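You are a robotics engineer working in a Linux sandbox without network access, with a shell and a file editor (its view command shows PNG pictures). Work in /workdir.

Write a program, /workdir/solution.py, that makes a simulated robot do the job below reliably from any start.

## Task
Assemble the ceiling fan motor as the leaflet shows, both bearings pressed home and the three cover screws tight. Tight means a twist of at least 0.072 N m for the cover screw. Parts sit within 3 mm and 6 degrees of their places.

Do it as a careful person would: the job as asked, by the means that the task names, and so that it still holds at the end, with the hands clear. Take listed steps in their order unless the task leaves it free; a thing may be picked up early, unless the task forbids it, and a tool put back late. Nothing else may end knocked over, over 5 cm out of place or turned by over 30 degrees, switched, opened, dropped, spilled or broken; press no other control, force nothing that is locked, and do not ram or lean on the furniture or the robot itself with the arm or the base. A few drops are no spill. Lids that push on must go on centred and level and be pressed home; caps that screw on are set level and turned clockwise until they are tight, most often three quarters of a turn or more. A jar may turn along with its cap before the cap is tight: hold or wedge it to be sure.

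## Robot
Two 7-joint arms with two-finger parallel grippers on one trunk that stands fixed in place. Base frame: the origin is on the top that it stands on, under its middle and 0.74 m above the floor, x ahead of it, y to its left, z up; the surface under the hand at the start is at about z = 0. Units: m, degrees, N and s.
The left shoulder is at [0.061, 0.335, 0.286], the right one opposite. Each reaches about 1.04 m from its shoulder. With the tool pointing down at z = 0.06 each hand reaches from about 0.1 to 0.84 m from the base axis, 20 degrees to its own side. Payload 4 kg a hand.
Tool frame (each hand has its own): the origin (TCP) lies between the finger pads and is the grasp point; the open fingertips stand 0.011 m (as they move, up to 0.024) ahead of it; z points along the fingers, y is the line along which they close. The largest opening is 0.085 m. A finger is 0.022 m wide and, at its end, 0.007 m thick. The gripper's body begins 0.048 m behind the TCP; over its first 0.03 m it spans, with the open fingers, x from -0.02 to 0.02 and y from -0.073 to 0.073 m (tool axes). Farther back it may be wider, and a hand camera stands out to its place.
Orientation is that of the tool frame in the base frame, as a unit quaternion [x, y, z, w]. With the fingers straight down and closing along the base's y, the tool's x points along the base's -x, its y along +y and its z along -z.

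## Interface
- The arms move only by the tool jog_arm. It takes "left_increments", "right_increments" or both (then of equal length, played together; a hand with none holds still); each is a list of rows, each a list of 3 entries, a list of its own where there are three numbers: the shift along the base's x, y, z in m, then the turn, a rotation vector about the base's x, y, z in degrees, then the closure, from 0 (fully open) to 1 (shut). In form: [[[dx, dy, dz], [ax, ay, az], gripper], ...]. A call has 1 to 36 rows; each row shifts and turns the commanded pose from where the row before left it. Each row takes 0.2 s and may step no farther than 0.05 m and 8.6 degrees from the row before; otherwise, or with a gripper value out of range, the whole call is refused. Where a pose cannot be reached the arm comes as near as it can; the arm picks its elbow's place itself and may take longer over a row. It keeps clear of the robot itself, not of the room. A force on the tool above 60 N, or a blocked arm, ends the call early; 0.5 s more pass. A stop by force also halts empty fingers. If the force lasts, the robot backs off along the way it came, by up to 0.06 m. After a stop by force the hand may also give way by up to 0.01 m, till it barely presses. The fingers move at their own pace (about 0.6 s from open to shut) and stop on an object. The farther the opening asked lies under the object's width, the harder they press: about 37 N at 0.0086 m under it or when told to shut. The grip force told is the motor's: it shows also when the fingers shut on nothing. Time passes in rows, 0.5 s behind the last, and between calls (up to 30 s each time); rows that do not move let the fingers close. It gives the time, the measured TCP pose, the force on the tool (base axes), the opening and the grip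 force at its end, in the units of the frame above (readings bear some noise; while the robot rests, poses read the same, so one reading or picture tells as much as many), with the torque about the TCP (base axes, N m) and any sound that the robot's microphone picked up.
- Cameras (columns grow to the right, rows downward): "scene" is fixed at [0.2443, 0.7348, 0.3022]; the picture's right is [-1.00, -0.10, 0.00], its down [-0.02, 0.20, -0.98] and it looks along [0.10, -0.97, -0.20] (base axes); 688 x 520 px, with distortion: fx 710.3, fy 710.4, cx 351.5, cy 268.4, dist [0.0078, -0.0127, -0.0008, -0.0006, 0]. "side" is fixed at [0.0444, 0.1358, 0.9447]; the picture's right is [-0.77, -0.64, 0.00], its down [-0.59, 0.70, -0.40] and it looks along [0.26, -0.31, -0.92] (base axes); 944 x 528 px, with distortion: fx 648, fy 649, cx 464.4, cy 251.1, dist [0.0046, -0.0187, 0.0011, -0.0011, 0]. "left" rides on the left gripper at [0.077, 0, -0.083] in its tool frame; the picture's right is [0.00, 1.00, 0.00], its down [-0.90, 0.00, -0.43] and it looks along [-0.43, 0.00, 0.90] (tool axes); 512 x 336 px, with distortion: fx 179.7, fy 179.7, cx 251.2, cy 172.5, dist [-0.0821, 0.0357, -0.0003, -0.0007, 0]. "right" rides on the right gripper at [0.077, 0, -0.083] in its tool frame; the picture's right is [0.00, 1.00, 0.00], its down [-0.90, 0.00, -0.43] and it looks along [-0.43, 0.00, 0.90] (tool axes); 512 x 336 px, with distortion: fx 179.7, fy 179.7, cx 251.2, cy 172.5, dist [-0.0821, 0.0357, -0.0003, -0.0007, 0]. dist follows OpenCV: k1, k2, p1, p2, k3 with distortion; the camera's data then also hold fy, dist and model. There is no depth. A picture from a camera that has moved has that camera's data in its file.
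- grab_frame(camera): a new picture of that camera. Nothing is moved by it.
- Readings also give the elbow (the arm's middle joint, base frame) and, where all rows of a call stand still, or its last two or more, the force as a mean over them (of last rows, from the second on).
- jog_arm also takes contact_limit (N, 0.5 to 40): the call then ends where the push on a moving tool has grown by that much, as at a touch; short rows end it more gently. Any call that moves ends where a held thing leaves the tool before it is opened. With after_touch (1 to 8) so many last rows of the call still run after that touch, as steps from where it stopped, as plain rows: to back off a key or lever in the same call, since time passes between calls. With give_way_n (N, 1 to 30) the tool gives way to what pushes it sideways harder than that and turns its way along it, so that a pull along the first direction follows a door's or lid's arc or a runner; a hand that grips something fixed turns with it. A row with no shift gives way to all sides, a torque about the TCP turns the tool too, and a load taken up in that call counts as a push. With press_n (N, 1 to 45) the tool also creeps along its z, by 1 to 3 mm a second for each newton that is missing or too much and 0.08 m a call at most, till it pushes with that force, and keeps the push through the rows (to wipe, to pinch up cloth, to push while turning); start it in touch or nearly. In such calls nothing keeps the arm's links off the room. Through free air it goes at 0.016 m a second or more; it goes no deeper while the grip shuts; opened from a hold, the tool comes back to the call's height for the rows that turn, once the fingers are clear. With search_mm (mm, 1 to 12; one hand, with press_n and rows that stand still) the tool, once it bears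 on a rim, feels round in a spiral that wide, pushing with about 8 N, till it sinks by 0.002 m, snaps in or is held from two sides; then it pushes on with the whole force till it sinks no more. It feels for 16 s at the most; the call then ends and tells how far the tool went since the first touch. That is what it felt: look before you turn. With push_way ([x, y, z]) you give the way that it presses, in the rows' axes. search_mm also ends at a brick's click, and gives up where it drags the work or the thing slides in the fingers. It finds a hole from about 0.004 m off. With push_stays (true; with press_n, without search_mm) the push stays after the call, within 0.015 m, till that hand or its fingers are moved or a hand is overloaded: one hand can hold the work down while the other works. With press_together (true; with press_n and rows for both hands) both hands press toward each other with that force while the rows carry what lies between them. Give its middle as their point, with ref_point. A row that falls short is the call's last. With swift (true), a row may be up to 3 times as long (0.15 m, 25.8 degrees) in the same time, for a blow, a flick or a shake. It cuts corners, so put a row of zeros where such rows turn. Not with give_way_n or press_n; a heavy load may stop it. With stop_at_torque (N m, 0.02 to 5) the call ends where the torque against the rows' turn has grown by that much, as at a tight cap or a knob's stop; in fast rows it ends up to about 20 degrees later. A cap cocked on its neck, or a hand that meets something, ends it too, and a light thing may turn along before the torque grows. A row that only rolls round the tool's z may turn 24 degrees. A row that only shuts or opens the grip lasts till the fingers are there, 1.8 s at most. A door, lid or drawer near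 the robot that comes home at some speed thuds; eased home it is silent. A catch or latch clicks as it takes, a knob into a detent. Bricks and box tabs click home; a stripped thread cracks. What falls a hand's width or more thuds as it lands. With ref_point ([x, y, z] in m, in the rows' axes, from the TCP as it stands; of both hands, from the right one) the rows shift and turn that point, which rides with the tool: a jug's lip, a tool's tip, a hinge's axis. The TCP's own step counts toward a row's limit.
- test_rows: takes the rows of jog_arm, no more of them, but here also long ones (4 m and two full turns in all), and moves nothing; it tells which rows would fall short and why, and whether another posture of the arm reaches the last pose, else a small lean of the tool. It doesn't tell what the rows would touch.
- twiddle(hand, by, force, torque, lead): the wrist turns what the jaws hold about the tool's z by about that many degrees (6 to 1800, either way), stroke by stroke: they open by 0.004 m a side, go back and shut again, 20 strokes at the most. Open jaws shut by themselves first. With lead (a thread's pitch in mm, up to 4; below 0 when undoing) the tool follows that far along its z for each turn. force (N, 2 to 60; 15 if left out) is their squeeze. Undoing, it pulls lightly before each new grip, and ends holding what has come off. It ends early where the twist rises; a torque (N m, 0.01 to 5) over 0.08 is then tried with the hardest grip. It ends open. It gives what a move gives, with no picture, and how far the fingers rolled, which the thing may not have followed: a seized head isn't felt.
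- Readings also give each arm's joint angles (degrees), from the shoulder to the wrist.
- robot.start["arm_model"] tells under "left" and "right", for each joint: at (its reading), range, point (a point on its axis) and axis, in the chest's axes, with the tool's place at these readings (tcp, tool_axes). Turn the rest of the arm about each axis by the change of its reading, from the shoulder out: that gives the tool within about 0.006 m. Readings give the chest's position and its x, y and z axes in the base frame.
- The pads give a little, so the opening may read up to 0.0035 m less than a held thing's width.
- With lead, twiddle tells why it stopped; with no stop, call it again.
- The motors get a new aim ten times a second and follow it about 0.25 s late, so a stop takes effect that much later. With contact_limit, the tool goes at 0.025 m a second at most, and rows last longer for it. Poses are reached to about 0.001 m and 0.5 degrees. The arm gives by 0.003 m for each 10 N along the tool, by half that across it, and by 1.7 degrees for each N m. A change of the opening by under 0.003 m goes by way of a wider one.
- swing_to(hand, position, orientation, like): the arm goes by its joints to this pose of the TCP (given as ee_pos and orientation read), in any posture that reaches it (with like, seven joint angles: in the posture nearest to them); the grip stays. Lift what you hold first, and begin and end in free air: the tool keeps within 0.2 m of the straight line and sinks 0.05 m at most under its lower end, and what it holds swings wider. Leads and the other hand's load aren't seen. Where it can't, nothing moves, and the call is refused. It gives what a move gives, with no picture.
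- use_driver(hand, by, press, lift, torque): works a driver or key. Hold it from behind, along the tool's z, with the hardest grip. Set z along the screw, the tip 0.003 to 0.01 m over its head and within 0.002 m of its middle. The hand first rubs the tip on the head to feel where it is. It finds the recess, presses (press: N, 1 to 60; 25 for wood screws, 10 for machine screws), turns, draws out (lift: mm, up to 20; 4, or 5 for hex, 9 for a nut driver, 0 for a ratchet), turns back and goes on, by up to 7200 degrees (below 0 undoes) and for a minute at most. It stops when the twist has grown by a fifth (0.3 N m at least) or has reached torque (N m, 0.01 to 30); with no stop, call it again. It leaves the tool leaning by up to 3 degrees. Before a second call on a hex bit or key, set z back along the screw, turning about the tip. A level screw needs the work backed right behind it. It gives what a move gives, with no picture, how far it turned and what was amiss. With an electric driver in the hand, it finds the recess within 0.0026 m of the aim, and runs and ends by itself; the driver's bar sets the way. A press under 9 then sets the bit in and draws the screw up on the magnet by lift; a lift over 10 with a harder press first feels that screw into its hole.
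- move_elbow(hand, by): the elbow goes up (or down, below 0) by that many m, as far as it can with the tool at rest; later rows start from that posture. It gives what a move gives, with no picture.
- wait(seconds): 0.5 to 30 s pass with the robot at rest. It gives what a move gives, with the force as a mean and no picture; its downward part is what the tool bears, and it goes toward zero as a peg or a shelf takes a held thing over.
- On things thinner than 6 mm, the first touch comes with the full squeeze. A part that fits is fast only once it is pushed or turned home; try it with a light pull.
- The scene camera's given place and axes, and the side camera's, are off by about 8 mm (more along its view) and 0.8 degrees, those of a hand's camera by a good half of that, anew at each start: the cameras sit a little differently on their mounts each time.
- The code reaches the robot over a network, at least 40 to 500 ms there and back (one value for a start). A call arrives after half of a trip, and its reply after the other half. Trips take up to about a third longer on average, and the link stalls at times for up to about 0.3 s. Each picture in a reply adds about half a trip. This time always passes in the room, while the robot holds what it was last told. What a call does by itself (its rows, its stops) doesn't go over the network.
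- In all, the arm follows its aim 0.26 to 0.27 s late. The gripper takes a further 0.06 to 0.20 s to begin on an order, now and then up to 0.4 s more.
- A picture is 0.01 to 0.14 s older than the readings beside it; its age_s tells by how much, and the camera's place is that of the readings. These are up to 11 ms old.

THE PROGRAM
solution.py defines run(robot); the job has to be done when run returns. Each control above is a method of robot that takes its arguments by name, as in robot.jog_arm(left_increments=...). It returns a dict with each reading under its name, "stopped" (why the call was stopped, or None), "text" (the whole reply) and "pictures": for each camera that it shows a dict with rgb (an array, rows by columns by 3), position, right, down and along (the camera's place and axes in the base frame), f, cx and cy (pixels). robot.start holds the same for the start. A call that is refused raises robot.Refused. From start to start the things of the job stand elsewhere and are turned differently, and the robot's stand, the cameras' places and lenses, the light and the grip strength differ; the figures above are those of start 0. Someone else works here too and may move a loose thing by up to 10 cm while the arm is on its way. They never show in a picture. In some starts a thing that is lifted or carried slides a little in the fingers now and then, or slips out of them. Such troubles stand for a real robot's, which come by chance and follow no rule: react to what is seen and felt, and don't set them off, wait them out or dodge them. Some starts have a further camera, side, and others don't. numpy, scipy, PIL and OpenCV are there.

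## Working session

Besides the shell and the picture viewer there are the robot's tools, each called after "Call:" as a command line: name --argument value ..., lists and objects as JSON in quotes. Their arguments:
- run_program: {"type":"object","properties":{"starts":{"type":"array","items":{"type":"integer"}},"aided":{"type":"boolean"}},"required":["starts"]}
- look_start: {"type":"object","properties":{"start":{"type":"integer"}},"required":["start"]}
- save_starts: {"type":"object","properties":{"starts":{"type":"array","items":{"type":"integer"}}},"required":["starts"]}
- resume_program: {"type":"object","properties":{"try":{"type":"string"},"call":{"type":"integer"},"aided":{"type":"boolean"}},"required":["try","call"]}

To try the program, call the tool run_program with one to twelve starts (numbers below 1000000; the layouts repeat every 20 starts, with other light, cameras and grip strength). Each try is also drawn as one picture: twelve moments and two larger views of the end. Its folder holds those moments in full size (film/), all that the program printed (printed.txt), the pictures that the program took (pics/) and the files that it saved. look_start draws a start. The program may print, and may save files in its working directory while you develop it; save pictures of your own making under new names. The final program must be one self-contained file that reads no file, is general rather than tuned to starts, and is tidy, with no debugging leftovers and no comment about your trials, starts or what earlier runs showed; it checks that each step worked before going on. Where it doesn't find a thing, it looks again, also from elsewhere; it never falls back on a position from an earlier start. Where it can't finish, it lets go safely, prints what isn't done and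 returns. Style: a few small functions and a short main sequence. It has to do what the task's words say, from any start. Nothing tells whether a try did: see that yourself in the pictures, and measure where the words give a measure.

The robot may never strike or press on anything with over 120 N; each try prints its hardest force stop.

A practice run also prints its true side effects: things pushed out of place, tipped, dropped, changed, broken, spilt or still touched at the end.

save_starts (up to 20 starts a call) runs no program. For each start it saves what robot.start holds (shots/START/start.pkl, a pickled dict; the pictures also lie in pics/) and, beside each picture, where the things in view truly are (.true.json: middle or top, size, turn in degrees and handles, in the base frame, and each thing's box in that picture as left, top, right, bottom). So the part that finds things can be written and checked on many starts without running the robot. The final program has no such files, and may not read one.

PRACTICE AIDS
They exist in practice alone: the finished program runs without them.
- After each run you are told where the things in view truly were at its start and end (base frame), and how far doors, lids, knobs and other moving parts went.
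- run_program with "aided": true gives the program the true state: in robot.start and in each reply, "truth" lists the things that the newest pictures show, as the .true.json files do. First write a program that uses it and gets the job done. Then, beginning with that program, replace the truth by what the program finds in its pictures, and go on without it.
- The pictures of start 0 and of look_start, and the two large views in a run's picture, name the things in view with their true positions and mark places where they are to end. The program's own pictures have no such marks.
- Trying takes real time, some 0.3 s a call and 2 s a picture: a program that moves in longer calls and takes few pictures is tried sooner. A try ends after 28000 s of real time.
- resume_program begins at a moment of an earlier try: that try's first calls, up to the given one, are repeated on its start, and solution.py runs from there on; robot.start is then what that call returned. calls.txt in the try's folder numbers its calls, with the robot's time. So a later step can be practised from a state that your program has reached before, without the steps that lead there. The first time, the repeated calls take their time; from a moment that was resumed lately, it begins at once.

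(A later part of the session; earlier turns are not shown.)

```bash
cd /workdir && cat src/motion.py src/vision.py
```

```text
from contextlib import suppress
from dataclasses import dataclass
from functools import partial

import cv2
import numpy as np
from scipy.ndimage import gaussian_filter, gaussian_filter1d, grey_dilation, grey_erosion
from scipy.optimize import least_squares
from scipy.spatial.transform import Rotation as Rot

UP = np.array([0.0, 0.0, 1.0])
FLIP = Rot.from_euler('x', 180, degrees=True)
FULL_OPENING = 0.085
UPPER_ARM, FOREARM, WRIST_BEHIND_TCP = 0.415, 0.314, 0.31
WRIST_REACH = (0.252, 0.715)


class Trouble(Exception):
    """A step did not work."""


def turn(axis, degrees):
    return Rot.from_euler(axis, degrees, degrees=True)


def wrap(angle, period=360):
    return (angle + period / 2) % period - period / 2


def bearing_of(vector):
    return np.degrees(np.arctan2(vector[1], vector[0]))


def toward(degrees):
    return np.array([np.cos(np.radians(degrees)), np.sin(np.radians(degrees)), 0.0])


def at_height(point, z):
    return np.array([point[0], point[1], z])


def facing(heading, lean=0.0):
    """Fingers down, the camera on the side of heading, the fingertips leaning to that side."""
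    return turn('z', heading) * turn('y', -lean) * FLIP


def tipped_to(axis):
    """The shortest turn that takes the vertical to axis."""
    axis = axis / np.linalg.norm(axis)
    return Rot.from_quat([*np.cross(UP, axis), 1 + axis[2]])


def tilt_of(rot):
    return np.degrees(np.arccos(min(1, abs(rot.apply(UP)[2]))))


def distance(a, b):
    return np.hypot(a[0] - b[0], a[1] - b[1])


def heading_of(rot):
    quat = (rot * FLIP).as_quat()
    return wrap(2 * np.degrees(np.arctan2(quat[2], quat[3])))


def straight(start, end, rot):
    return [(pos, rot) for pos in np.linspace(start, end, int(np.linalg.norm(end - start) / 0.045) + 2)[1:]]


def fingertip(opening):
    """How far the fingertips stand ahead of the TCP."""
    return np.interp(opening, [0, 0.013, 0.032, 0.043, 0.06, 0.085], [0.0239, 0.0243, 0.0237, 0.0223, 0.0189, 0.011])


def hand_balls(opening):
    """The hand as balls (x, y, z, radius) in the tool frame."""
    balls = [(0, 0, -0.068, 0.021), (0, 0, -0.11, 0.04), (0.08, 0, -0.09, 0.022), (-0.045, 0, -0.115, 0.028)]
    balls += [(0, 0, z, 0.047) for z in (-0.16, -0.22, -0.29)]
    for side in (-1, 1):
        finger = side * (opening / 2 + 0.004)
        balls += [(x, finger, fingertip(opening) - 0.006, 0.006) for x in (-0.005, 0.005)]
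        balls += [(0, finger + side * 0.004, -0.005, 0.012), (0, side * (0.03 + opening / 4), -0.035, 0.017),
                  (0, side * 0.03, -0.068, 0.021), (0, side * 0.052, -0.065, 0.021), (0.06, side * 0.025, -0.16, 0.03)]
    return np.array(balls)


def clearance(pos, rot, balls, posts):
    """The least gap between balls that ride on the tool and upright posts (x, y, radius, top)."""
    middles = pos + rot.apply(balls[:, :3])
    beside = np.linalg.norm(middles[:, None, :2] - posts[:, :2], axis=2) - posts[:, 2]
    above = middles[:, None, 2] - posts[:, 3]
    return (np.hypot(np.maximum(beside, 0), np.maximum(above, 0)) - balls[:, 3:]).min()


class Arm:
    def __init__(self, robot, side):
        self.robot, self.side, self.reading = robot, side, robot.start
        model = robot.start['arm_model'][side]
        self.shoulder = np.add(model['point'][1], robot.start['chest position'])
        self.roll_sign = -np.sign(np.dot(model['axis'][6], model['tool_axes'][2]))
        self.opening = FULL_OPENING
        self.obstacles = {'trunk': [[0, 0, 0.075, 0.12], [0, 0.02, 0.04, 0.5]]}
        self.load = np.zeros((0, 4))
        self.variation, self.sound = 0, None

    @property
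    def pos(self):
        return np.array(self.reading[self.side + '_ee_pos'])

    @property
    def rot(self):
        return Rot.from_quat(self.reading[self.side + '_orientation'])

    @property
    def width(self):
        return self.reading[self.side + '_grip_width']

    def posts(self, without=None):
        return np.vstack([posts for thing, posts in self.obstacles.items() if thing != without])

    def azimuth(self, point):
        return bearing_of(np.subtract(point[:2], self.shoulder[:2]))

    def balls(self, opening=None):
        return np.vstack([hand_balls(self.width if opening is None else opening), self.load])

    def rows(self, poses, step=0.045, swivel=8.0):
        rows, pos, rot = [], self.pos, self.rot
        for next_pos, next_rot in poses:
            shift, spin = next_pos - pos, (next_rot * rot.inv()).as_rotvec(degrees=True)
            count = int(np.ceil(max(np.linalg.norm(shift) / step, np.linalg.norm(spin) / swivel, 1e-9)))
            rows += [[(shift / count).tolist(), (spin / count).tolist(), 1 - self.opening / FULL_OPENING]] * count
            pos, rot = next_pos, next_rot
        return rows

    def play(self, rows, **options):
        """Runs rows; gives the reason for an early stop, if any."""
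        for first in range(0, len(rows), 36):
            self.reading = self.robot.jog_arm(**{self.side + '_increments': rows[first:first + 36]}, **options)
            self.sound = self.reading.get('heard') or self.sound
            if self.reading['stopped']:
                break
        return self.reading['stopped']

    def move(self, pos, rot=None, step=0.045, **options):
        return self.play(self.rows([(pos, self.rot if rot is None else rot)], step), **options)

    def rest(self, count=2, **options):
        return self.play(self.rows([(self.pos, self.rot)]) * count, **options)

    def fingers(self, opening):
        """Opens or shuts the fingers and waits till they stand."""
        self.opening = opening
        self.rest(3)
        for _ in range(4):
            before = self.width
            self.rest(1)
            if abs(self.width - before) < 0.0002:
                break

    def within_reach(self, pos, rot, easy=False):
        """The nearest place at this height that the wrist reaches; with easy, without the upper arm leaning back."""
        wrist = pos - WRIST_BEHIND_TCP * rot.apply(UP) - self.shoulder
        near, far = np.sqrt(np.maximum(np.square(WRIST_REACH) - wrist[2] ** 2, 0))
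        if easy:
            near = max(near, 0.07 + np.sqrt(max(FOREARM ** 2 - (wrist[2] - UPPER_ARM) ** 2, 0)))
        out = np.hypot(*wrist[:2])
        return pos + (np.clip(out, near, far) / out - 1) * at_height(wrist, 0)

    def arc(self, pos, rot, height):
        """Poses that lead up to height, round the shoulder, and down to the goal, the wrist roll within its range."""
        def polar(p, r, roll):
            heading, azimuth = heading_of(r), self.azimuth(p)
            tilt = (turn('z', -heading) * r * FLIP).as_rotvec(degrees=True)
            return np.r_[distance(p, self.shoulder), azimuth, p[2], roll + wrap(heading - azimuth - roll), tilt]

        start = polar(self.pos, self.rot, self.roll_sign * self.reading[self.side + '_joint angles'][6])
        goal = polar(pos, rot, 0)
        keys = [start, start.copy(), goal.copy(), goal]
        keys[1][2], keys[2][2] = max(height, start[2]), max(height, goal[2])
        poses = [(self.pos, self.rot)]
        for a, b in zip(keys, keys[1:]):
            d = b - a
            length = np.linalg.norm([d[0], np.radians(d[1]) * max(a[0], b[0]), d[2]])
            count = int(np.ceil(max(length / 0.04, np.linalg.norm([d[1] + d[3], *d[4:]]) / 7.5)))
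            for q in np.linspace(a, b, count + 1)[1:]:
                r = turn('z', q[1] + q[3]) * Rot.from_rotvec(q[4:], degrees=True) * FLIP
                p = self.within_reach(at_height(self.shoulder, q[2]) + q[0] * toward(q[1]), r, easy=abs(d[1]) > 15)
                poses += straight(poses[-1][0], p, r)
        return poses[1:] + straight(poses[-1][0], pos, rot)

    def route(self, pos, rot):
        """The lowest arc that passes over what stands on the table."""
        balls, posts = self.balls(), self.posts()
        wanted = np.clip(min(clearance(self.pos, self.rot, balls, posts), clearance(pos, rot, balls, posts)) - 0.002, 0.012, 0.023)
        for height in np.arange(0.09, 0.36, 0.03):
            poses = self.arc(pos, rot, height)
            if all(clearance(p, r, balls, posts) >= wanted for p, r in poses if min(distance(p, self.pos), distance(p, pos)) > 0.005):
                break
        return poses

    def can_follow(self, poses):
        rows = self.rows(poses[::-1][::len(poses) // 30 + 1][::-1], step=1, swivel=90)
        return 'every row is in reach' in self.robot.test_rows(**{self.side + '_increments': rows})['text']

    def travel(self, pos, rot):
        pos = self.within_reach(pos, rot)
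        for _ in range(2):
            stopped = self.play(self.rows(self.route(pos, rot), 0.021 if len(self.load) else 0.045))
            if stopped:
                raise Trouble(stopped)
            if np.linalg.norm(self.pos - pos) < 0.012 and (self.rot * rot.inv()).magnitude() < 0.05:
                return
            self.raise_elbow()
        raise Trouble('the arm falls short')

    def raise_elbow(self):
        try:
            self.reading = self.robot.move_elbow(hand=self.side, by=0.2)
        except self.robot.Refused:
            pass

    def choose(self, options, opening=None, rise=0.0, without=None):
        """The best of the options (cost, pos, rot) that can be reached from rise above, with room for the hand."""
        balls, posts, ranked = self.balls(opening), self.posts(without), []
        for cost, pos, rot in options:
            if np.linalg.norm(self.within_reach(pos, rot) - pos) < 1e-4:
                gap = min(clearance(pos + UP * z, rot, balls, posts) for z in {0, rise / 2, rise})
                roll = wrap(heading_of(rot) - self.azimuth(pos))
                cost += abs(roll - self.variation) / 30 + max(0, abs(roll) - 120) / 2
                cost += 150 * distance(self.within_reach(pos, rot, easy=True), pos)
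                ranked.append((cost + 1500 * max(0, 0.012 - gap) + 100 * max(0, 0.04 - gap), pos, rot))
        for _, pos, rot in sorted(ranked, key=lambda option: option[0])[:40]:
            if self.can_follow(self.route(self.within_reach(pos + UP * rise, rot), rot) + [(pos, rot)]):
                return pos, rot
        raise Trouble('no pose of the hand reaches it')


CAMERA_IN_TOOL = np.array([0.077, 0.0, -0.083])
UNDER_CAMERA = CAMERA_IN_TOOL[:2]
CAMERA_AXES = turn('y', -25.5) * turn('z', 90)
LEVEL = Rot.identity()
LIGHTER, REDDER = np.array([1.0, 0, 0]), np.array([0, 1.0, -0.4])


def ramp(value, low, high):
    return np.clip((value - low) / (high - low), 0, 1)


def colour_classes(image):
    """For each kind of surface, how much each pixel looks like it."""
    red, green, blue = np.moveaxis(cv2.GaussianBlur(image, (0, 0), 0.6), -1, 0)
    greenness = (green - np.maximum(red, blue)) / (green + 10)
    warmth, hue = (red - blue) / (red + 10), (green - blue) / np.maximum(red - blue, 1)
    table = ramp(greenness, 0.015, 0.07)
    ruddy = ramp(-greenness, 0.12, 0.28) * ramp(-hue, -0.5, -0.42)
    grey = (1 - table) * ramp(greenness, -0.26, -0.16)
    return dict(table=table, thing=1 - table, grey=grey, coloured=1 - grey, ruddy=ruddy, other=1 - ruddy,
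                greenness=greenness, warmth=warmth, light=np.log(image.mean(-1) + 5), wood=ramp(warmth, 0.25, 0.4) * ramp(hue, 0.42, 0.5),
                yellow=ramp(warmth, 0.62, 0.74) * ramp(hue, 0.48, 0.56))


class View:
    """A picture of the hand camera. mount is the camera's true place and turn relative to its given ones.

    The given place may lie a little ahead on the line of sight; the TCP's read height tells by how much.
    """

    def __init__(self, picture, height, opening, mount):
        self.image = picture['rgb'].astype(np.float32)
        self.classes = colour_classes(self.image)
        self.tones = self.image @ np.float32([[0.33, 1.2, 0], [0.34, -1.2, 0.8], [0.33, 0, -0.8]])
        self.given_pos = np.array(picture['position'])
        self.given_rot = Rot.from_matrix(np.array([picture['right'], picture['down'], picture['along']]).T)
        self.tool_rot = self.given_rot * CAMERA_AXES.inv()
        behind, sight = self.given_pos - self.tool_rot.apply(CAMERA_IN_TOOL), self.given_rot.apply(UP)
        self.tool_pos = behind + sight * (height - behind[2]) / sight[2]
        self.focal = np.array([picture['f'], picture.get('fy', picture['f'])])
        self.middle = np.array([picture['cx'], picture['cy']])
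        self.lens = picture.get('dist', np.zeros(5))
        self.opening, self.mount = opening, mount

    @property
    def eye(self):
        return self.given_pos + self.given_rot.apply(self.mount[:3])

    def project(self, points):
        local = (points - self.eye) @ (self.given_rot * Rot.from_rotvec(self.mount[3:])).as_matrix()
        depth = np.maximum(local[..., 2], 1e-3)
        x, y = local[..., 0] / depth, local[..., 1] / depth
        k1, k2, p1, p2 = self.lens[:4]
        r2 = x * x + y * y
        gain = 1 + r2 * (k1 + k2 * r2)
        return self.middle + self.focal * np.stack([x * gain + 2 * p1 * x * y + p2 * (r2 + 2 * x * x),
                                                    y * gain + 2 * p2 * x * y + p1 * (r2 + 2 * y * y)], -1)

    def shows(self, points, margin=0.002):
        """Which points lie in the picture and not behind the fingers."""
        pixels = self.project(points)
        seen = np.all((pixels > 3) & (pixels < np.array(self.image.shape[1::-1]) - 4), -1)
        eye, local = ((p - self.tool_pos) @ self.tool_rot.as_matrix() for p in (self.eye, points))
        for face in (0.011, 0.0, -0.011):
            share = (eye[0] - face) / np.maximum(eye[0] - local[..., 0], 1e-6)
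            side = abs(eye[1] + share * (local[..., 1] - eye[1])) - self.opening / 2
            back = fingertip(self.opening) + margin - eye[2] - share * (local[..., 2] - eye[2])
            finger = (back > 0) & (side > -margin) & (side < 0.009 + margin + 0.6 * back)
            seen &= ~((share < 1) & (finger | (back > 0.058)))
        return seen

    def passes(self, points, middle, radius):
        """Which points are seen past a ball."""
        sight = points - self.eye
        return np.linalg.norm(np.cross(middle - self.eye, sight), axis=-1) > radius * np.linalg.norm(sight, axis=-1)

    def sample(self, image, pixels):
        pixels = np.clip(pixels, -1e3, 1e4).astype(np.float32)
        return cv2.remap(image, pixels[..., 0], pixels[..., 1], cv2.INTER_CUBIC, borderMode=cv2.BORDER_REPLICATE)


def grid(middle, half, step):
    """Level points round middle, rows along x and columns along y."""
    offsets = np.arange(-round(half / step), round(half / step) + 1) * step
    return middle + np.stack(np.meshgrid(offsets, offsets, [0.0], indexing='ij'), -1)[:, :, 0]


def band_scores(views, bands, points):
    """At each grid point, how well the rings (inner, outer, height, kind of surface) round it match the pictures."""
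    step = points[1, 0, 0] - points[0, 0, 0]
    product = 1.0
    for inner, outer, height, kind in bands:
        radius = np.linalg.norm(grid(np.zeros(3), outer + step, step), axis=-1)
        kernel = np.float32(ramp(radius, inner - step / 2, inner + step / 2) * ramp(-radius, -outer - step / 2, -outer + step / 2))
        match = weight = 0.0
        for view in views:
            raised = points + UP * height
            seen = view.shows(raised, 0.004) * ramp((view.eye[2] - raised[..., 2]) / np.linalg.norm(raised - view.eye, axis=-1), 0.4, 0.8) ** 2
            match, weight = match + seen * view.sample(view.classes[kind], view.project(raised)), weight + seen
        match, weight = (cv2.filter2D(np.float32(m), -1, kernel / kernel.sum(), borderType=cv2.BORDER_CONSTANT) for m in (match, weight))
        share = np.clip(match, 0, None) / np.maximum(weight, 0.25)
        product = product * (0.25 + 0.75 * share if kind == 'table' else share)
    return product


def peaks(scores, points, apart, count):
    """The best places as (score, point), none within apart of a better one."""
    scores, found = scores.copy(), []
    for _ in range(count):
        best = np.unravel_index(scores.argmax(), scores.shape)
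        found.append((scores[best], points[best]))
        scores[np.linalg.norm(points - points[best], axis=-1) < apart] = -np.inf
    return found


def spot_near(view, kind, middle, size, within=0.011):
    """The depth and place of the deepest dip of about that size in a kind of colour, close to middle and on its level."""
    points = grid(middle, 0.02, 0.00025)
    image = view.sample(view.classes[kind], view.project(points))
    dips = gaussian_filter(image, size / 0.00011) - gaussian_filter(image, size / 0.00025)
    return peaks(dips * (np.linalg.norm(points - middle, axis=-1) < within), points, 0, 1)[0]


def changes(before, after, points):
    """At each grid point, how much two views from one pose differ, beyond a slight shift and a change of shade."""
    old, new = (gaussian_filter(np.log(view.sample(view.image, view.project(points)).clip(0) + 20), (1, 1, 0)) for view in (before, after))
    new = new - gaussian_filter(new - old, (15, 15, 0))
    excess = np.maximum(new - grey_dilation(old, (3, 3, 1)), grey_erosion(old, (3, 3, 1)) - new).clip(0)
    return gaussian_filter(np.linalg.norm(excess, axis=-1), 2) * before.shows(points, 0.004) * after.shows(points, 0.004)


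def circle_points(radius, height, count):
    angles = np.linspace(0, 2 * np.pi, count, endpoint=False)
    return np.stack([radius * np.cos(angles), radius * np.sin(angles), np.full(count, height)], -1)


def find_edges(view, pos, rot, circle, reach):
    """Follows a circle of a part; gives its points, the edges found near them, their normals and strengths.

    A circle is (radius, height, change), change being how the colour goes on crossing it outward, or None for any way.
    """
    radius, height, change = circle
    local = circle_points(radius, height, int(np.clip(radius * 2400, 32, 120)))
    world = pos + rot.apply(local)
    pixels = view.project(world)
    along = np.roll(pixels, -1, 0) - np.roll(pixels, 1, 0)
    along /= np.linalg.norm(along, axis=1, keepdims=True) + 1e-9
    across = along[:, ::-1] * [-1, 1]
    offsets = np.arange(-reach - 0.5, reach + 0.51, 0.25)
    lines = pixels[:, None] + across[:, None] * offsets[:, None]
    profile = sum(view.sample(view.tones, lines + along[:, None] * shift) for shift in (-0.7, 0, 0.7)) / 3
    slope = profile[:, 4:] - profile[:, :-4]
    slope = np.linalg.norm(slope, axis=-1) if change is None else slope @ change
    best, each = slope.argmax(1), np.arange(len(slope))
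    keep = (best > 0) & (best < slope.shape[1] - 1) & view.shows(world)
    best = np.clip(best, 1, slope.shape[1] - 2)
    before, peak, after = (slope[each, best + i] for i in (-1, 0, 1))
    where = offsets[best + 2] + 0.125 * (before - after) / np.minimum(before - 2 * peak + after, -1e-6)
    keep &= peak > 3
    return local[keep], (pixels + across * where[:, None])[keep], across[keep], ramp(peak[keep], 0, 16)


def fit_circles(views, circles, pos, rot, play, reaches=(3, 2, 1.5), mount_play=0.0):
    """Moves a part till its circles lie on edges in the views; gives its place, its turn and the share of points that fit.

    play holds the expected error of the first guess along each free way, as rows of shift and turn.
    With mount_play the camera's mount is fitted too.
    """
    play, mount = np.atleast_2d(play), views[0].mount
    first_mount, values = mount.copy(), np.zeros(len(play) + (6 if mount_play else 0))

    def place(values):
        if mount_play:
            mount[:] = first_mount + values[-6:] * mount_play * np.repeat([1, 2], 3)
        change = values[:len(play)] @ play
        return pos + change[:3], Rot.from_rotvec(change[3:]) * rot

    def misses(values):
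        p, r = place(values)
        return np.concatenate([np.sum((view.project(p + r.apply(local)) - edge) * normal, 1) for view, (local, edge, normal, _) in marks])

    for reach in reaches:
        marks = [(view, [np.concatenate(column) for column in zip(*(find_edges(view, *place(values), c, reach) for c in circles))])
                 for view in views]
        strength = np.concatenate([mark[3] for _, mark in marks])
        if len(strength) < 8:
            return pos, rot, 0.0
        scale = reach / 4
        values = least_squares(lambda v: np.r_[np.sqrt(strength) * np.arctan(misses(v) / scale) * scale / 0.5, v], values, max_nfev=12).x
    p, r = place(values)
    possible = sum(view.shows(p + r.apply(circle_points(c[0], c[1], int(np.clip(c[0] * 2400, 32, 120))))).sum()
                   for view in views for c in circles)
    return p, r, np.sum(strength * (abs(misses(values)) < 0.6)) / max(possible, 1)


def slack(shift, rise=0.0, tilt=0.0):
    """Play of a part that stands on something: sideways, up and down, and in its tilt."""
    rows = np.diag([shift, shift, rise, np.radians(tilt), np.radians(tilt), 0])
    return rows[rows.any(1)]
```

```bash
cd /workdir && cat src/parts.py src/cell.py
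```

```text
@dataclass(eq=False)
class Part:
    """A round part: how it looks (bands, circles), how it is held (width to aside) and how it goes in (entry to push).

    Heights on the part are counted from its foot; entry, inside and seat are heights of that foot over the table.
    """
    name: str
    radius: float
    height: float
    bands: list
    circles: list
    width: float = 0.0
    opening: float = 0.0
    pinch: float = 0.0
    aside: float = 0.0
    entry: float = 0.0
    inside: float = 0.0
    seat: float = 0.0
    push: float = 10.0

    @property
    def small(self):
        return self.bands is SMALL_BANDS


SMALL_BANDS = [(0.008, 0.015, 0.009, 'thing'), (0.024, 0.036, 0.003, 'table'), (0.024, 0.03, 0.003, 'table')]
LOWER = Part('lower cover', 0.1, 0.036,
             [(0, 0.044, 0.005, 'grey'), (0.066, 0.081, 0.036, 'grey'), (0.085, 0.094, 0.022, 'wood'), (0.112, 0.13, 0, 'table')],
             [(0.0831, 0.0356, None), (0.0463, 0.005, None), (0.0657, 0.0342, None), (0.0569, 0.027, None)])
BLACK = Part('small black bearing', 0.016, 0.01, SMALL_BANDS,
             [(0.0135, 0.01, LIGHTER), (0.0085, 0.01, -LIGHTER), (0.0161, 0.0097, -2 * REDDER), (0.0059, 0.0097, 2 * REDDER)],
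             width=0.032, opening=0.052, pinch=0.0045, entry=0.014, inside=0.012, seat=0.008)
RING = Part('rotor ring', 0.064, 0.018, [(0.053, 0.062, 0.017, 'grey'), (0, 0.038, 0, 'table'), (0.074, 0.09, 0, 'table')],
            [(0.0639, 0.0168, -2 * REDDER - 0.3 * LIGHTER), (0.0513, 0.0166, 2 * REDDER + 0.3 * LIGHTER)],
            width=0.0137, opening=0.032, pinch=0.0015, aside=0.0575, entry=0.036, inside=0.0357, seat=0.027)
STATOR = Part('stator', 0.05, 0.115,
              [(0.024, 0.043, 0.04, 'ruddy'), (0, 0.016, 0.04, 'other'), (0.052, 0.064, 0.036, 'other'), (0.075, 0.09, 0, 'table')],
              [(0.046, 0.0385, -REDDER), (0.023, 0.0379, REDDER), (0.0501, 0.0337, None), (0.0073, 0.1146, None)],
              width=0.015, opening=0.045, pinch=0.08, entry=0.03, inside=0.013, seat=0.009)
RED = Part('large red bearing', 0.0175, 0.011, SMALL_BANDS, [(0.015, 0.011, -REDDER), (0.0099, 0.011, REDDER)],
           width=0.035, opening=0.055, pinch=0.002, entry=0.124, inside=0.118, seat=0.054)
UPPER = Part('upper cover', 0.084, 0.042, [(0.024, 0.064, 0.018, 'ruddy'), (0.066, 0.082, 0.005, 'thing'), (0.092, 0.108, 0, 'table')],
             [(0.0846, 0.0038, -REDDER), (0.0421, 0.0223, LIGHTER), (0.0466, 0.0215, -LIGHTER), (0.0083, 0.0416, LIGHTER)],
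             width=0.043, opening=0.066, pinch=0.028, entry=0.096, inside=0.042, seat=0.036)
SEAL = Part('dust seal', 0.016, 0.01, SMALL_BANDS, [(0.0158, 0.0097, None), (0.008, 0.0097, LIGHTER + REDDER)],
            width=0.032, opening=0.052, pinch=0.002, entry=0.124, inside=0.118, seat=0.078)
SCREW = Part('screw', 0.0045, 0.016, [], [(0.0042, 0.014, np.array([0, 1.0, 1.0]))],
             width=0.009, opening=0.022, entry=0.0405, inside=0.0385, seat=0.035, push=3.5)
DRIVER = Part('screwdriver', 0.014, 0.157, [(0, 0.009, z, 'yellow') for z in (0.095, 0.125, 0.152)], [],
              width=0.026, opening=0.05, pinch=0.107, entry=0.041, inside=0.037, seat=0.004)
HEAD, HOLE_CIRCLE, SHAFT_TOP, WORK_RADIUS = 0.014, 0.0745, 0.124, 0.46
BLOCK_AWAY, BLOCK_TOP, SLOTS, SLOT_DEPTH = 0.145, 0.041, (0.045, 0.015, -0.015), 0.008


def sightings(views, part, middle, half, step, count=4):
    """The likeliest places of a part within half of middle, on the level of middle."""
    points = grid(middle, half + max(band[1] for band in part.bands), step)
    scores = band_scores(views, part.bands, points) * (np.linalg.norm(points - middle, axis=-1) < half)
    return [pos for score, pos in peaks(scores, points, 1.8 * part.radius, count) if score > (0.3 if part.radius < 0.02 and part is not DRIVER else 0.1)]


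def small_kind(view, pos):
    """Tells the two bearings and the seal apart by their faces."""
    def mean(image, radius, height):
        return view.sample(image, view.project(pos + circle_points(radius, height, 40))[None]).mean()

    if mean(view.classes['ruddy'], 0.0125, 0.011) > 0.35:
        return RED
    light = view.tones[..., 0].copy()
    round_it = mean(light, 0.026, 0) * mean(light, 0.0143, 0.01) * mean(light, 0.0068, 0.01)
    return BLACK if mean(light, 0.011, 0.01) ** 3 < 0.85 * round_it else SEAL


def stator_pose(views, pos):
    """The stator may lean on its stub: its coils give a first guess, the end of its shaft a better one."""
    height = 0.039
    circles = [(radius, z - height, change) for radius, z, change in STATOR.circles]
    coils, rot, _ = fit_circles(views, circles[:2], pos + UP * height, LEVEL, slack(0.004, 0.006, 12), (6, 5, 4))
    coils, rot, _ = fit_circles(views, circles[:3], coils, rot, slack(0.002, 0.002, 5), (3, 2, 2))
    length = STATOR.height - height
    ends = grid(coils + length * rot.apply(UP), 0.021, 0.001)
    ends[..., 2] = coils[2] + np.sqrt(np.maximum(length ** 2 - np.sum((ends - coils)[..., :2] ** 2, -1), 0))
    scores = band_scores(views, [(0, 0.006, 0, 'grey'), (0.009, 0.012, 0, 'coloured')], ends)[13:-13, 13:-13]
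    score, end = peaks(scores, ends[13:-13, 13:-13], 0.006, 1)[0]
    coils, rot, quality = fit_circles(views, circles, coils, tipped_to(end - coils) if score > 0.3 else rot, slack(0.002, 0.002, 2))
    return coils - height * rot.apply(UP), rot, quality


def measure(views, part, guess, half):
    """The place and turn of a part that lies on the table within half of guess, or None."""
    for pos in sightings(views, part, at_height(guess, 0), half, 0.001 if part.small else 0.002):
        if part is STATOR:
            pos, rot, quality = stator_pose(views, pos)
        elif part.small and small_kind(views[0], pos) is not part:
            continue
        else:
            pos, rot, quality = fit_circles(views, part.circles, pos, LEVEL, slack(0.003), (6, 4, 3, 2, 1.5)[part.small:])
        if quality > 0.28:
            return pos, rot


def hole_angle(views, pos, rot, height, tone):
    """The bearing of one of a cover's three screw holes, which show as dips of tone along their circle."""
    points = np.stack([pos + rot.apply(circle_points(HOLE_CIRCLE + d, height, 3600)) for d in (-0.001, 0, 0.001)])
    dips = counts = 0
    for view in views:
        level = np.log(np.maximum(view.sample(view.tones, view.project(points)) @ tone, 0).mean(0) + 10)
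        seen = gaussian_filter1d(1.0 * view.shows(points[1]), 40, mode='wrap') > 0.98
        dips = dips + seen * (gaussian_filter1d(level, 40, mode='wrap') - gaussian_filter1d(level, 13, mode='wrap'))
        counts = counts + seen
    dips = dips / np.maximum(counts, 1)
    best = np.sqrt(np.maximum(dips, 0)).reshape(3, -1).sum(0).argmax()
    near = (best + np.arange(-20, 21) + 1200 * np.arange(3)[:, None]) % 3600
    clear = (counts[near].min(1) > 0) & (dips[near].max(1) > 0.05)
    if not clear.any():
        raise Trouble('the screw holes do not show')
    return (best - 20 + dips[near].argmax(1)[clear].mean()) / 10


def fit_holder(view, slots):
    """The screwdriver's hole in the block, in line with the three empty screw holes that lie near slots."""
    first, middle, last = (spot_near(view, 'light', slot, 0.00125)[1] for slot in slots)
    if abs(distance(first, last) - 0.06) > 0.002 or distance(first + last, 2 * middle) > 0.002:
        raise Trouble('the holes in the block do not show')
    return (first + middle + last) / 3 + 0.063 * toward(bearing_of(last - first))


def fit_tip(view, reach):
    """The screwdriver's tip in the tool frame, where its dark end stands out against the wood of the block."""
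    points = grid(UP * reach, 0.018, 0.0005)
    pixels = view.project(view.tool_pos + points @ view.tool_rot.as_matrix().T)
    light = gaussian_filter(view.sample(view.classes['light'], pixels), (1.5, 2.5))
    edge = np.roll(light, -2, 0) - np.roll(light, 2, 0)
    edge -= np.maximum(np.roll(edge, 12, 1), np.roll(edge, -12, 1))
    strength, end = peaks(edge[12:-12, 30:-30], points[12:-12, 30:-30], 0, 1)[0]
    if strength < 0.04:
        raise Trouble('the tip of the screwdriver does not show')
    return end - [0.001, 0.0006, 0]


def fit_lying(view, spot):
    """The ground under the head of a screw near spot, seen from above, and the way it points, or None if it stands."""
    points, pattern = grid(spot + UP * 0.004, 0.06, 0.0004), grid(np.zeros(3), 0.018, 0.0004)
    image, fits = -view.sample(view.classes['greenness'], view.project(points)), []
    for heading in [None, *range(0, 360, 4)]:
        along, across = pattern @ toward(heading or 0), abs(pattern @ toward((heading or 0) + 90))
        shape = np.hypot(along, across) < 0.0047
        if heading is not None:
            shape = shape & (abs(along) < 0.003) | (abs(along - 0.007) < 0.007) & (across < 0.0025)
        scores = cv2.matchTemplate(image, gaussian_filter(np.float32(shape), 2), cv2.TM_CCOEFF_NORMED)
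        fits.append((*peaks(scores, points[45:-45, 45:-45], 0, 1)[0], heading))
    score, head, heading = max(fits, key=lambda fit: fit[0])
    if score < 0.6:
        raise Trouble('the stray screw is not to be seen')
    return at_height(head, 0), heading


LEANS = (0, 8, -8, 15, -15, 22, -22, 30, -30, 38, -38)


class Cell(Arm):
    """The working arm with its camera, and what it knows of the table."""

    def __init__(self, robot):
        super().__init__(robot, 'right')
        self.idle_arm = Arm(robot, 'left')
        self.mount, self.bias, self.looks = np.zeros(6), np.zeros(3), 0
        self.guesses = {}
        self.centre = self.kit = self.holes = self.holder = self.held = self.before = None

    @property
    def foot(self):
        """The foot of the part in the hand, or the TCP of the empty hand, as the camera would place it."""
        return self.pos + self.bias + (self.rot.apply(self.held[0]) if self.held else 0)

    def look(self):
        self.reading = self.robot.wait(seconds=0.5)
        view = View(self.robot.grab_frame(camera=self.side)['pictures'][self.side], self.pos[2], self.width, self.mount)
        self.looks += 1
        self.bias = self.bias + (view.tool_pos - self.pos - self.bias) / min(self.looks, 8)
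        return view

    def look_at(self, point, away, swivel=0, lean=0, aside=(0.012, 0)):
        """A view with point that far ahead of the TCP, from the clear pose nearest to the one asked for."""
        options = []
        for more_swivel in (0, 20, -20, 45, -45, 90, -90):
            for more_lean in (0, 12, -12, 25, -25, 38, -38):
                rot = facing(self.azimuth(point) + self.variation + swivel + more_swivel, np.clip(lean + more_lean, -38, 38))
                options += [(abs(more_swivel) / 10 + abs(more_lean) / 5 + 60 * farther, point - rot.apply([*aside, away + farther]), rot)
                            for farther in (0, 0.04, 0.08)]
        self.travel(*self.choose(options))
        return self.look()

    def overview(self, azimuth, reach, lean):
        azimuth += self.variation / 3
        self.travel(at_height(self.shoulder, 0.34) + reach * toward(azimuth), facing(azimuth, lean))
        return self.look()

    def remember(self, part, pos):
        self.guesses[part] = pos
        self.obstacles[part] = [[*pos[:2], part.radius, part.height]]

    def motor_is(self, *outline):
        """Notes the motor's outline as pairs of radius and top."""
        self.obstacles['motor'] = [[*self.centre[:2], radius, top] for radius, top in outline]

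    def in_kit(self, along, across, z=0.0):
        """A point given from the motor's axis, along the way to the screw block and to the left of that."""
        return at_height(self.centre, z) + along * toward(self.kit) + across * toward(self.kit + 90)

    def sink(self, by, limit=4, step=0.0015):
        return self.move(self.pos - UP * by, step=step, contact_limit=limit)

    def rise(self, by):
        return self.move(self.pos + UP * by, step=0.004 if self.held else 0.01)

    def aim(self, point):
        """Brings the foot to point; tells whether it met something on the way."""
        for _ in range(5):
            miss = point - self.foot
            if np.linalg.norm(miss * [1, 1, 0.5]) < 0.0003:
                break
            if self.move(self.pos + 0.85 * miss, step=0.003, contact_limit=5):
                return True
        return False

    def hold(self, part, pos, rot):
        """Notes where a part is, in the tool frame."""
        self.held = self.rot.inv().apply(pos - self.pos - self.bias), self.rot.inv() * rot
        rim = self.held[0] + self.held[1].apply(circle_points(max(part.radius - 0.012, 0), 0.012, 12))
        self.load = np.c_[rim, np.full(len(rim), 0.013)]
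        self.obstacles.pop(part, None)

    def holds(self, part):
        return self.held is not None and abs(self.width - part.width) < 0.004

    def release(self, opening):
        self.fingers(opening)
        self.held, self.load = None, np.zeros((0, 4))


def park(arm, azimuth):
    arm.play(arm.rows(arm.arc(at_height(arm.shoulder, 0.42) + 0.3 * toward(azimuth), facing(azimuth), 0.42)))


def unfold(cell):
    """Brings the working arm into a posture with its elbow up."""
    cell.move(at_height(cell.pos, 0.38))
    try:
        cell.reading = cell.robot.swing_to(hand=cell.side, position=(at_height(cell.shoulder, 0.36) + 0.4 * toward(0)).tolist(),
                                           orientation=facing(0).as_quat().tolist(), like=[0, 10, 0, 90, 0, 80, 0])
    except cell.robot.Refused:
        cell.raise_elbow()


def map_table(cell, views):
    """Notes where the kit and the big parts stand, and keeps the hand off them and off the leaflet."""
    for part in (DRIVER, UPPER, RING, STATOR):
        for pos in sightings(views, part, cell.centre, 0.2 if part is DRIVER else WORK_RADIUS, 0.003, 1):
            cell.remember(part, pos)
    if DRIVER not in cell.guesses:
        raise Trouble('the screwdriver is not to be seen')
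    cell.kit = bearing_of(cell.guesses[DRIVER] - cell.centre) + 18.3
    cell.obstacles['block'] = [[*cell.in_kit(BLOCK_AWAY, across)[:2], 0.02, 0.049] for across in np.arange(-0.05, 0.07, 0.02)]
    cell.obstacles['leaflet'] = [[*cell.in_kit(along, across)[:2], 0.04, top] for across in np.arange(-0.18, 0.19, 0.06)
                                 for along, top in ((0.23, 0.07), (0.28, 0.15), (0.34, 0.27))]
    cell.motor_is((LOWER.radius, LOWER.height))


def calibrate(cell):
    """Finds how the camera really sits on the hand, from views of the lower cover."""
    views = [cell.look_at(cell.centre + UP * 0.02, *way) for way in (
        (0.14, -120, 0, (0.012, 0.07)), (0.13, -65, 22, (0.012, -0.06)), (0.14, 0, -15, (0.05, 0)),
        (0.19, 0, 20, (-0.02, 0.07)), (0.12, 65, 20, (0.012, 0.06)), (0.13, 120, -10, (0.012, -0.07)))]
    tries = []
    for shift in np.vstack([np.zeros(3), 0.008 * np.eye(3), -0.008 * np.eye(3)]):
        cell.mount[:] = np.r_[shift, 0, 0, 0]
        pos = (sightings(views, LOWER, cell.centre, 0.05, 0.002, 1) or [cell.centre])[0]
        pos, _, _ = fit_circles(views, LOWER.circles[:2], pos, LEVEL, slack(0.01), (10, 7, 5), mount_play=0.005)
        pos, _, quality = fit_circles(views, LOWER.circles, pos, LEVEL, slack(0.01), (5, 4, 3, 2, 1.5), mount_play=0.005)
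        tries.append((quality, pos, cell.mount.copy()))
        if quality > 0.75:
            break
    quality, cell.centre, cell.mount[:] = max(tries, key=lambda entry: entry[0])
    if quality < 0.5:
        raise Trouble('the lower cover does not show clearly')


def survey(cell):
    park(cell.idle_arm, -20)
    unfold(cell)
    views = [cell.overview(*way) for way in ((5, 0.37, -3), (-35, 0.37, -5), (-10, 0.56, 12), (40, 0.37, -3))]
    found = sightings(views, LOWER, at_height(cell.shoulder, 0) + 0.35 * toward(15), 0.4, 0.003, 1)
    if not found:
        raise Trouble('the lower cover is not to be seen')
    cell.centre = found[0]
    map_table(cell, views)
    if (at_height(cell.idle_arm.shoulder, 0) + 0.3 * toward(70) - cell.centre) @ toward(cell.kit) < 0.1:
        park(cell.idle_arm, 70)
    views.append(cell.overview(68, 0.46, 0))
    map_table(cell, views)
    calibrate(cell)
    map_table(cell, views)
    for guess in sightings(views, BLACK, cell.centre, WORK_RADIUS, 0.002, 5):
        if not {BLACK, RED, SEAL} <= set(cell.guesses):
            note_small_part(cell, guess)


def note_small_part(cell, guess):
    try:
        view = cell.look_at(at_height(guess, 0.01), 0.11)
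    except Trouble:
        return
    for part in {BLACK, RED, SEAL} - set(cell.guesses):
        found = measure([view], part, guess, 0.02)
        if found:
            cell.remember(part, found[0])


def places_to_try(cell, part):
    """Where the part was last seen, then whatever looks like it in views from all round the motor."""
    if part in cell.guesses:
        yield cell.guesses[part]
    for radius, away in ((0.22, 0.25), (0.34, 0.18)):
        for angle in range(70, 291, 44):
            try:
                view = cell.look_at(cell.centre + radius * toward(cell.kit + angle), away)
            except Trouble:
                continue
            yield from sightings([view], part, cell.centre, WORK_RADIUS, 0.002, 3)


def inspect(cell, part, guess):
    if part is STATOR:
        views = [cell.look_at(at_height(guess, 0.06), 0.125, swivel, lean, (0.02, 0)) for swivel, lean in ((-80, -5), (80, -5), (0, 15))]
    else:
        views = [cell.look_at(at_height(guess, 0.01), 0.11 if part.small else 0.15)]
    return measure(views, part, guess, 0.03) or measure(views, part, guess, 0.12)


def find(cell, part):
    for guess in places_to_try(cell, part):
        try:
            found = inspect(cell, part, guess)
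        except Trouble:
            continue
        if found:
            cell.remember(part, found[0] + found[1].apply(UP) * part.height / 2)
            return found
    raise Trouble(f'the {part.name} is not to be seen')
```

```bash
cd /workdir && cat src/job.py src/main.py
```

```text
HOVER = 0.035
ANY_TURN = range(0, 360, 15)
PECKS = np.vstack([np.zeros(3), circle_points(0.0013, 0, 7)[np.arange(7) * 3 % 7], circle_points(0.0026, 0, 12)])


def grasps(part, pos, rot):
    """Poses of the hand (cost, pos, rot) that hold a part; a leaning finger touches it near its lower corner."""
    for heading in ANY_TURN:
        for lean in LEANS:
            hand = rot * facing(heading, lean)
            along = 0 if part.aside else -0.007 * np.clip(lean / 20, -1, 1)
            height = part.pinch + (0.011 - abs(along)) * abs(np.sin(np.radians(lean)))
            cost = abs(lean) / 12 + tilt_of(hand) / 2.5 + 10 * abs(hand.apply([0, 1, 0])[2])
            for aside in {part.aside, -part.aside}:
                yield cost, pos + rot.apply(UP * height) - hand.apply([along, aside, fingertip(part.width)]), hand


def close_on(cell, part, goal, hand, axis=UP):
    """Comes down along axis to goal and grips."""
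    if not cell.move(goal - cell.bias + 0.008 * axis, hand, step=0.005, contact_limit=5) and not cell.aim(goal + 0.008 * axis):
        cell.aim(goal)
    if np.linalg.norm(cell.foot - goal) > 0.0025:
        raise Trouble(f'the fingers met something beside the {part.name}')
    cell.fingers(0)
    if abs(cell.width - part.width) > 0.004:
        raise Trouble(f'the fingers missed the {part.name}')


def look_in_hand(cell, part):
    """Sees how the part really sits between the fingers, where it can swing about the line of their grip."""
    view = cell.look()
    x, y, z = cell.rot.as_matrix().T
    pivot, rot = cell.pos + z * 0.021, cell.rot * cell.held[1]
    hanging = (tipped_to(UP - y * y[2]) * tipped_to(rot.apply(UP)).inv()).as_rotvec()
    fits = []
    for share in (0, 0.7, 1) if part is STATOR else (0,):
        swing = Rot.from_rotvec(share * hanging)
        lever = swing.apply(cell.foot - pivot)
        play = [np.r_[way * size, 0, 0, 0] for way, size in ((x, 0.0015), (y, 0.0004), (z, 0.0007))]
        play += [np.r_[np.cross(way, lever), way] * np.radians(size) for way, size in ((y, 0.7 if part.small else 2), (x, 0.5))]
        fits.append(fit_circles([view], part.circles, pivot + lever, swing * rot, play, (6, 4, 3, 2, 1.5)[part.small:]))
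    pos, rot, quality = max(fits, key=lambda fit: fit[2])
    if quality < (0.15 if part.small else 0.2) or not cell.holds(part):
        raise Trouble(f'the {part.name} has slid in the fingers')
    cell.hold(part, pos, rot)


def pick(cell, part, pos, rot, stands_on=None):
    above = max(part.height, part.entry - part.seat if stands_on else 0) - part.pinch + (0.02 if part is STATOR else 0.04)
    goal, hand = cell.choose(grasps(part, pos, rot), part.opening, above, without=stands_on or part)
    cell.opening = part.opening
    cell.travel(goal + above * UP, hand)
    view = cell.look()
    seen, _, quality = fit_circles([view], part.circles, pos, rot, slack(0.0015))
    if quality < 0.2:
        raise Trouble(f'the {part.name} has moved')
    if part is UPPER:
        rot = turn('z', hole_angle([view], seen, LEVEL, 0.0045, REDDER))
    close_on(cell, part, goal + seen - pos, hand)
    cell.hold(part, seen, rot)
    if cell.rise(0.03):
        raise Trouble(f'the {part.name} did not come up')
    look_in_hand(cell, part)


def upright_poses(held, target, turns=ANY_TURN):
    """Poses of the hand (cost, pos, rot) in which a part held like this stands upright on target."""
    hands = [turn('z', angle) * held[1].inv() for angle in turns]
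    return [(0, target - hand.apply(held[0]), hand) for hand in hands]


def carry(cell, part, target, turns=ANY_TURN, over='motor'):
    """Brings the held part upright over target; gives the turn about the vertical that it has there."""
    above = max(part.entry, 0.045) + HOVER - target[2]
    goal, hand = cell.choose(upright_poses(cell.held, target, turns), None, above, over)
    cell.travel(goal + UP * above, hand)
    return hand * cell.held[1]


def insert(cell, part, target, upright):
    """Lowers the held part into its seat and lets go; where it catches, it is pushed a little, then tried just beside."""
    cell.move(cell.pos, upright * cell.held[1].inv())
    height = part.entry + 0.005
    for offset in PECKS[:14 if part in (SCREW, DRIVER) else 8]:
        cell.aim(at_height(target, height) + offset)
        for force in sorted({3.5, part.push}):
            cell.sink(cell.foot[2] - part.seat + 0.002, force)
            if cell.foot[2] < part.inside or not cell.holds(part):
                return cell.release(part.width + (0.009 if part is SCREW else 0.012))
        cell.rise(0.003)
        height = cell.foot[2]
    raise Trouble(f'the {part.name} does not go in')


def place(cell, part, target, turns=ANY_TURN):
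    """Fetches a part and sets it in. If it slips out right over its seat, pressing will show whether it fell in."""
    pick(cell, part, *find(cell, part))
    cell.sound = None
    try:
        upright = carry(cell, part, at_height(target, part.seat), turns)
        look_in_hand(cell, part)
        if part is not STATOR and tilt_of(cell.rot * cell.held[1]) > 7:
            raise Trouble(f'the {part.name} has turned in the fingers')
        insert(cell, part, target, upright)
    except Trouble:
        if cell.width > part.width / 2 or distance(cell.foot, target) > 0.01:
            raise
        cell.release(part.opening)
    cell.rise(max(part.entry + 0.035 - cell.pos[2], 0.04))


def set_down(cell, part):
    """Puts a part that is still in the hand back where it was taken."""
    cell.rise(max(part.entry + HOVER - cell.foot[2], 0.01))
    with suppress(Trouble):
        carry(cell, part, at_height(cell.guesses[part], 0), over='block' if part is SCREW else None)
    if cell.width > part.width / 2:
        cell.sink(cell.foot[2] + 0.01, step=0.003)
    cell.remember(part, cell.foot)


def press(cell, top, opening, force, above):
    """Presses on a level top with the fingertips; gives how much higher it is than it should be."""
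    goal = top + UP * fingertip(opening)
    goal, hand = cell.choose([(0, goal, facing(heading)) for heading in ANY_TURN], opening, above, 'motor')
    cell.opening = opening
    cell.travel(goal + UP * above, hand)
    cell.aim(goal + UP * above)
    if not cell.sink(above - 0.006, step=0.005):
        cell.sink(0.011, 3, 0.001)
    cell.rest(6, press_n=force)
    excess = cell.pos[2] - goal[2]
    cell.rise(above)
    return excess


def press_home(cell, part, centre, opening, above, forces=(10, 20, 20)):
    """Presses till the part stands at its height; a bearing also snaps as it takes."""
    for force in forces:
        home = abs(press(cell, at_height(centre, part.seat + part.height), opening, force, above)) < 0.0016
        if home and (part not in (BLACK, RED) or cell.sound == 'snap'):
            return
    if not home:
        raise Trouble(f'the {part.name} does not go home')


def view_motor(cell, circles, height=0.0, top=0.03):
    """Measures anew where the motor stands, for it has some play in its nest."""
    views = [cell.look_at(at_height(cell.centre, top), 0.11, swivel, 8) for swivel in (-75, 75)]
    pos, _, quality = fit_circles(views, circles, at_height(cell.centre, height), LEVEL, slack(0.002), (4, 3, 2, 1.5))
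    if quality < 0.3:
        raise Trouble('the motor does not look as it should')
    cell.centre = at_height(pos, 0)
    return views


def view_cover(cell):
    """Measures the closed motor anew; gives how far the upper cover's holes are turned from their noted bearing."""
    views = view_motor(cell, UPPER.circles, UPPER.seat, 0.075)
    return wrap(hole_angle(views, at_height(cell.centre, UPPER.seat), LEVEL, 0.0045, REDDER) - cell.holes, 120)


def view_shaft(cell):
    """Gives the end of the shaft, and notes the bearing of a screw hole in the lower cover."""
    views = view_motor(cell, LOWER.circles[:1], top=0.075)
    cell.holes = hole_angle(views, cell.centre, LEVEL, LOWER.height, LIGHTER)
    pos, rot, quality = fit_circles(views, STATOR.circles, at_height(cell.centre, STATOR.seat), LEVEL, slack(0.0005, 0, 0.5))
    if quality < 0.15:
        raise Trouble('the stator does not stand upright')
    return pos + rot.apply(UP) * STATOR.height


def fit_black_bearing(cell):
    place(cell, BLACK, cell.centre)
    press_home(cell, BLACK, cell.centre, 0.016, 0.03, (25, 40))


def fit_ring(cell):
    view_motor(cell, LOWER.circles)
    place(cell, RING, cell.centre)
    cell.motor_is((LOWER.radius, RING.seat + RING.height))
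    for angle in (0, 120, 240):
        press_home(cell, RING, cell.centre + RING.aside * toward(cell.kit + 180 + angle), 0.0, 0.015)


def fit_stator(cell):
    view_motor(cell, LOWER.circles[:2])
    place(cell, STATOR, cell.centre)
    cell.motor_is((LOWER.radius, RING.seat + RING.height), (0.01, SHAFT_TOP))
    press_home(cell, STATOR, cell.centre, 0.0, 0.015)


def fit_red_bearing(cell):
    shaft = view_shaft(cell)
    place(cell, RED, shaft)
    press_home(cell, RED, shaft, 0.021, 0.075, (10, 25, 10))


def fit_upper_cover(cell):
    """Where its holes miss those of the lower cover, it is taken off again."""
    place(cell, UPPER, view_shaft(cell), cell.holes + np.array([0, 120, 240]))
    cell.motor_is((LOWER.radius, 0.045), (0.067, 0.058), (0.022, 0.078), (0.01, SHAFT_TOP))
    try:
        press_home(cell, UPPER, cell.centre, 0.023, 0.06)
        twist = view_cover(cell)
        if abs(twist) > 1.2:
            raise Trouble('the holes of the two covers do not line up')
    except Trouble:
        pick(cell, UPPER, at_height(cell.centre, UPPER.seat), LEVEL, stands_on='motor')
        raise
    cell.holes = cell.kit + 180 + wrap(cell.holes + twist / 2 - cell.kit - 180, 120)


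def fit_seal(cell):
    view_motor(cell, UPPER.circles, UPPER.seat, 0.075)
    place(cell, SEAL, cell.centre)
    press_home(cell, SEAL, cell.centre, 0.021, 0.05)


def free_hand(cell, part):
    """After trouble: puts back what is still in the hand, lets go and rises."""
    if part and cell.held and cell.width > part.width / 2:
        for _ in range(3 if part is DRIVER else 0):
            cell.rise(0.03)
            with suppress(Trouble):
                return put_driver_back(cell)
        set_down(cell, part)
    cell.release(part.opening if part else cell.opening)
    cell.rise(0.05)
    unfold(cell)


def work(cell, step, part):
    """Does a step; after trouble it starts anew, looking and gripping from other sides. Tells whether it was done."""
    for variation in (0, 30, -30, 50, 0, 15, -15, -50):
        cell.variation = variation
        try:
            step(cell)
            return True
        except (Trouble, cell.robot.Refused) as trouble:
            print('Trouble:', trouble)
            free_hand(cell, part)
    return False


STEPS = [('find the parts', survey, None),
         ('press the black bearing home', fit_black_bearing, BLACK),
         ('fit the rotor ring', fit_ring, RING),
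         ('fit the stator', fit_stator, STATOR),
         ('press the red bearing home', fit_red_bearing, RED),
         ('fit the upper cover', fit_upper_cover, UPPER),
         *[(f'set screw {n + 1}', partial(set_screw, number=n), SCREW) for n in range(3)],
         *[(f'tighten screw {n + 1}', partial(tighten, number=n), DRIVER) for n in range(3)],
         ('put the screwdriver back', return_driver, DRIVER),
         ('fit the dust seal', fit_seal, SEAL)]


def run(robot):
    cell = Cell(robot)
    for index, (_, step, part) in enumerate(STEPS):
        if not work(cell, step, part):
            print('Not done:', '; '.join(name for name, _, _ in STEPS[index:]))
            break
    else:
        print('The motor is assembled.')
    cell.move(at_height(cell.pos, max(cell.pos[2], 0.3)))
```

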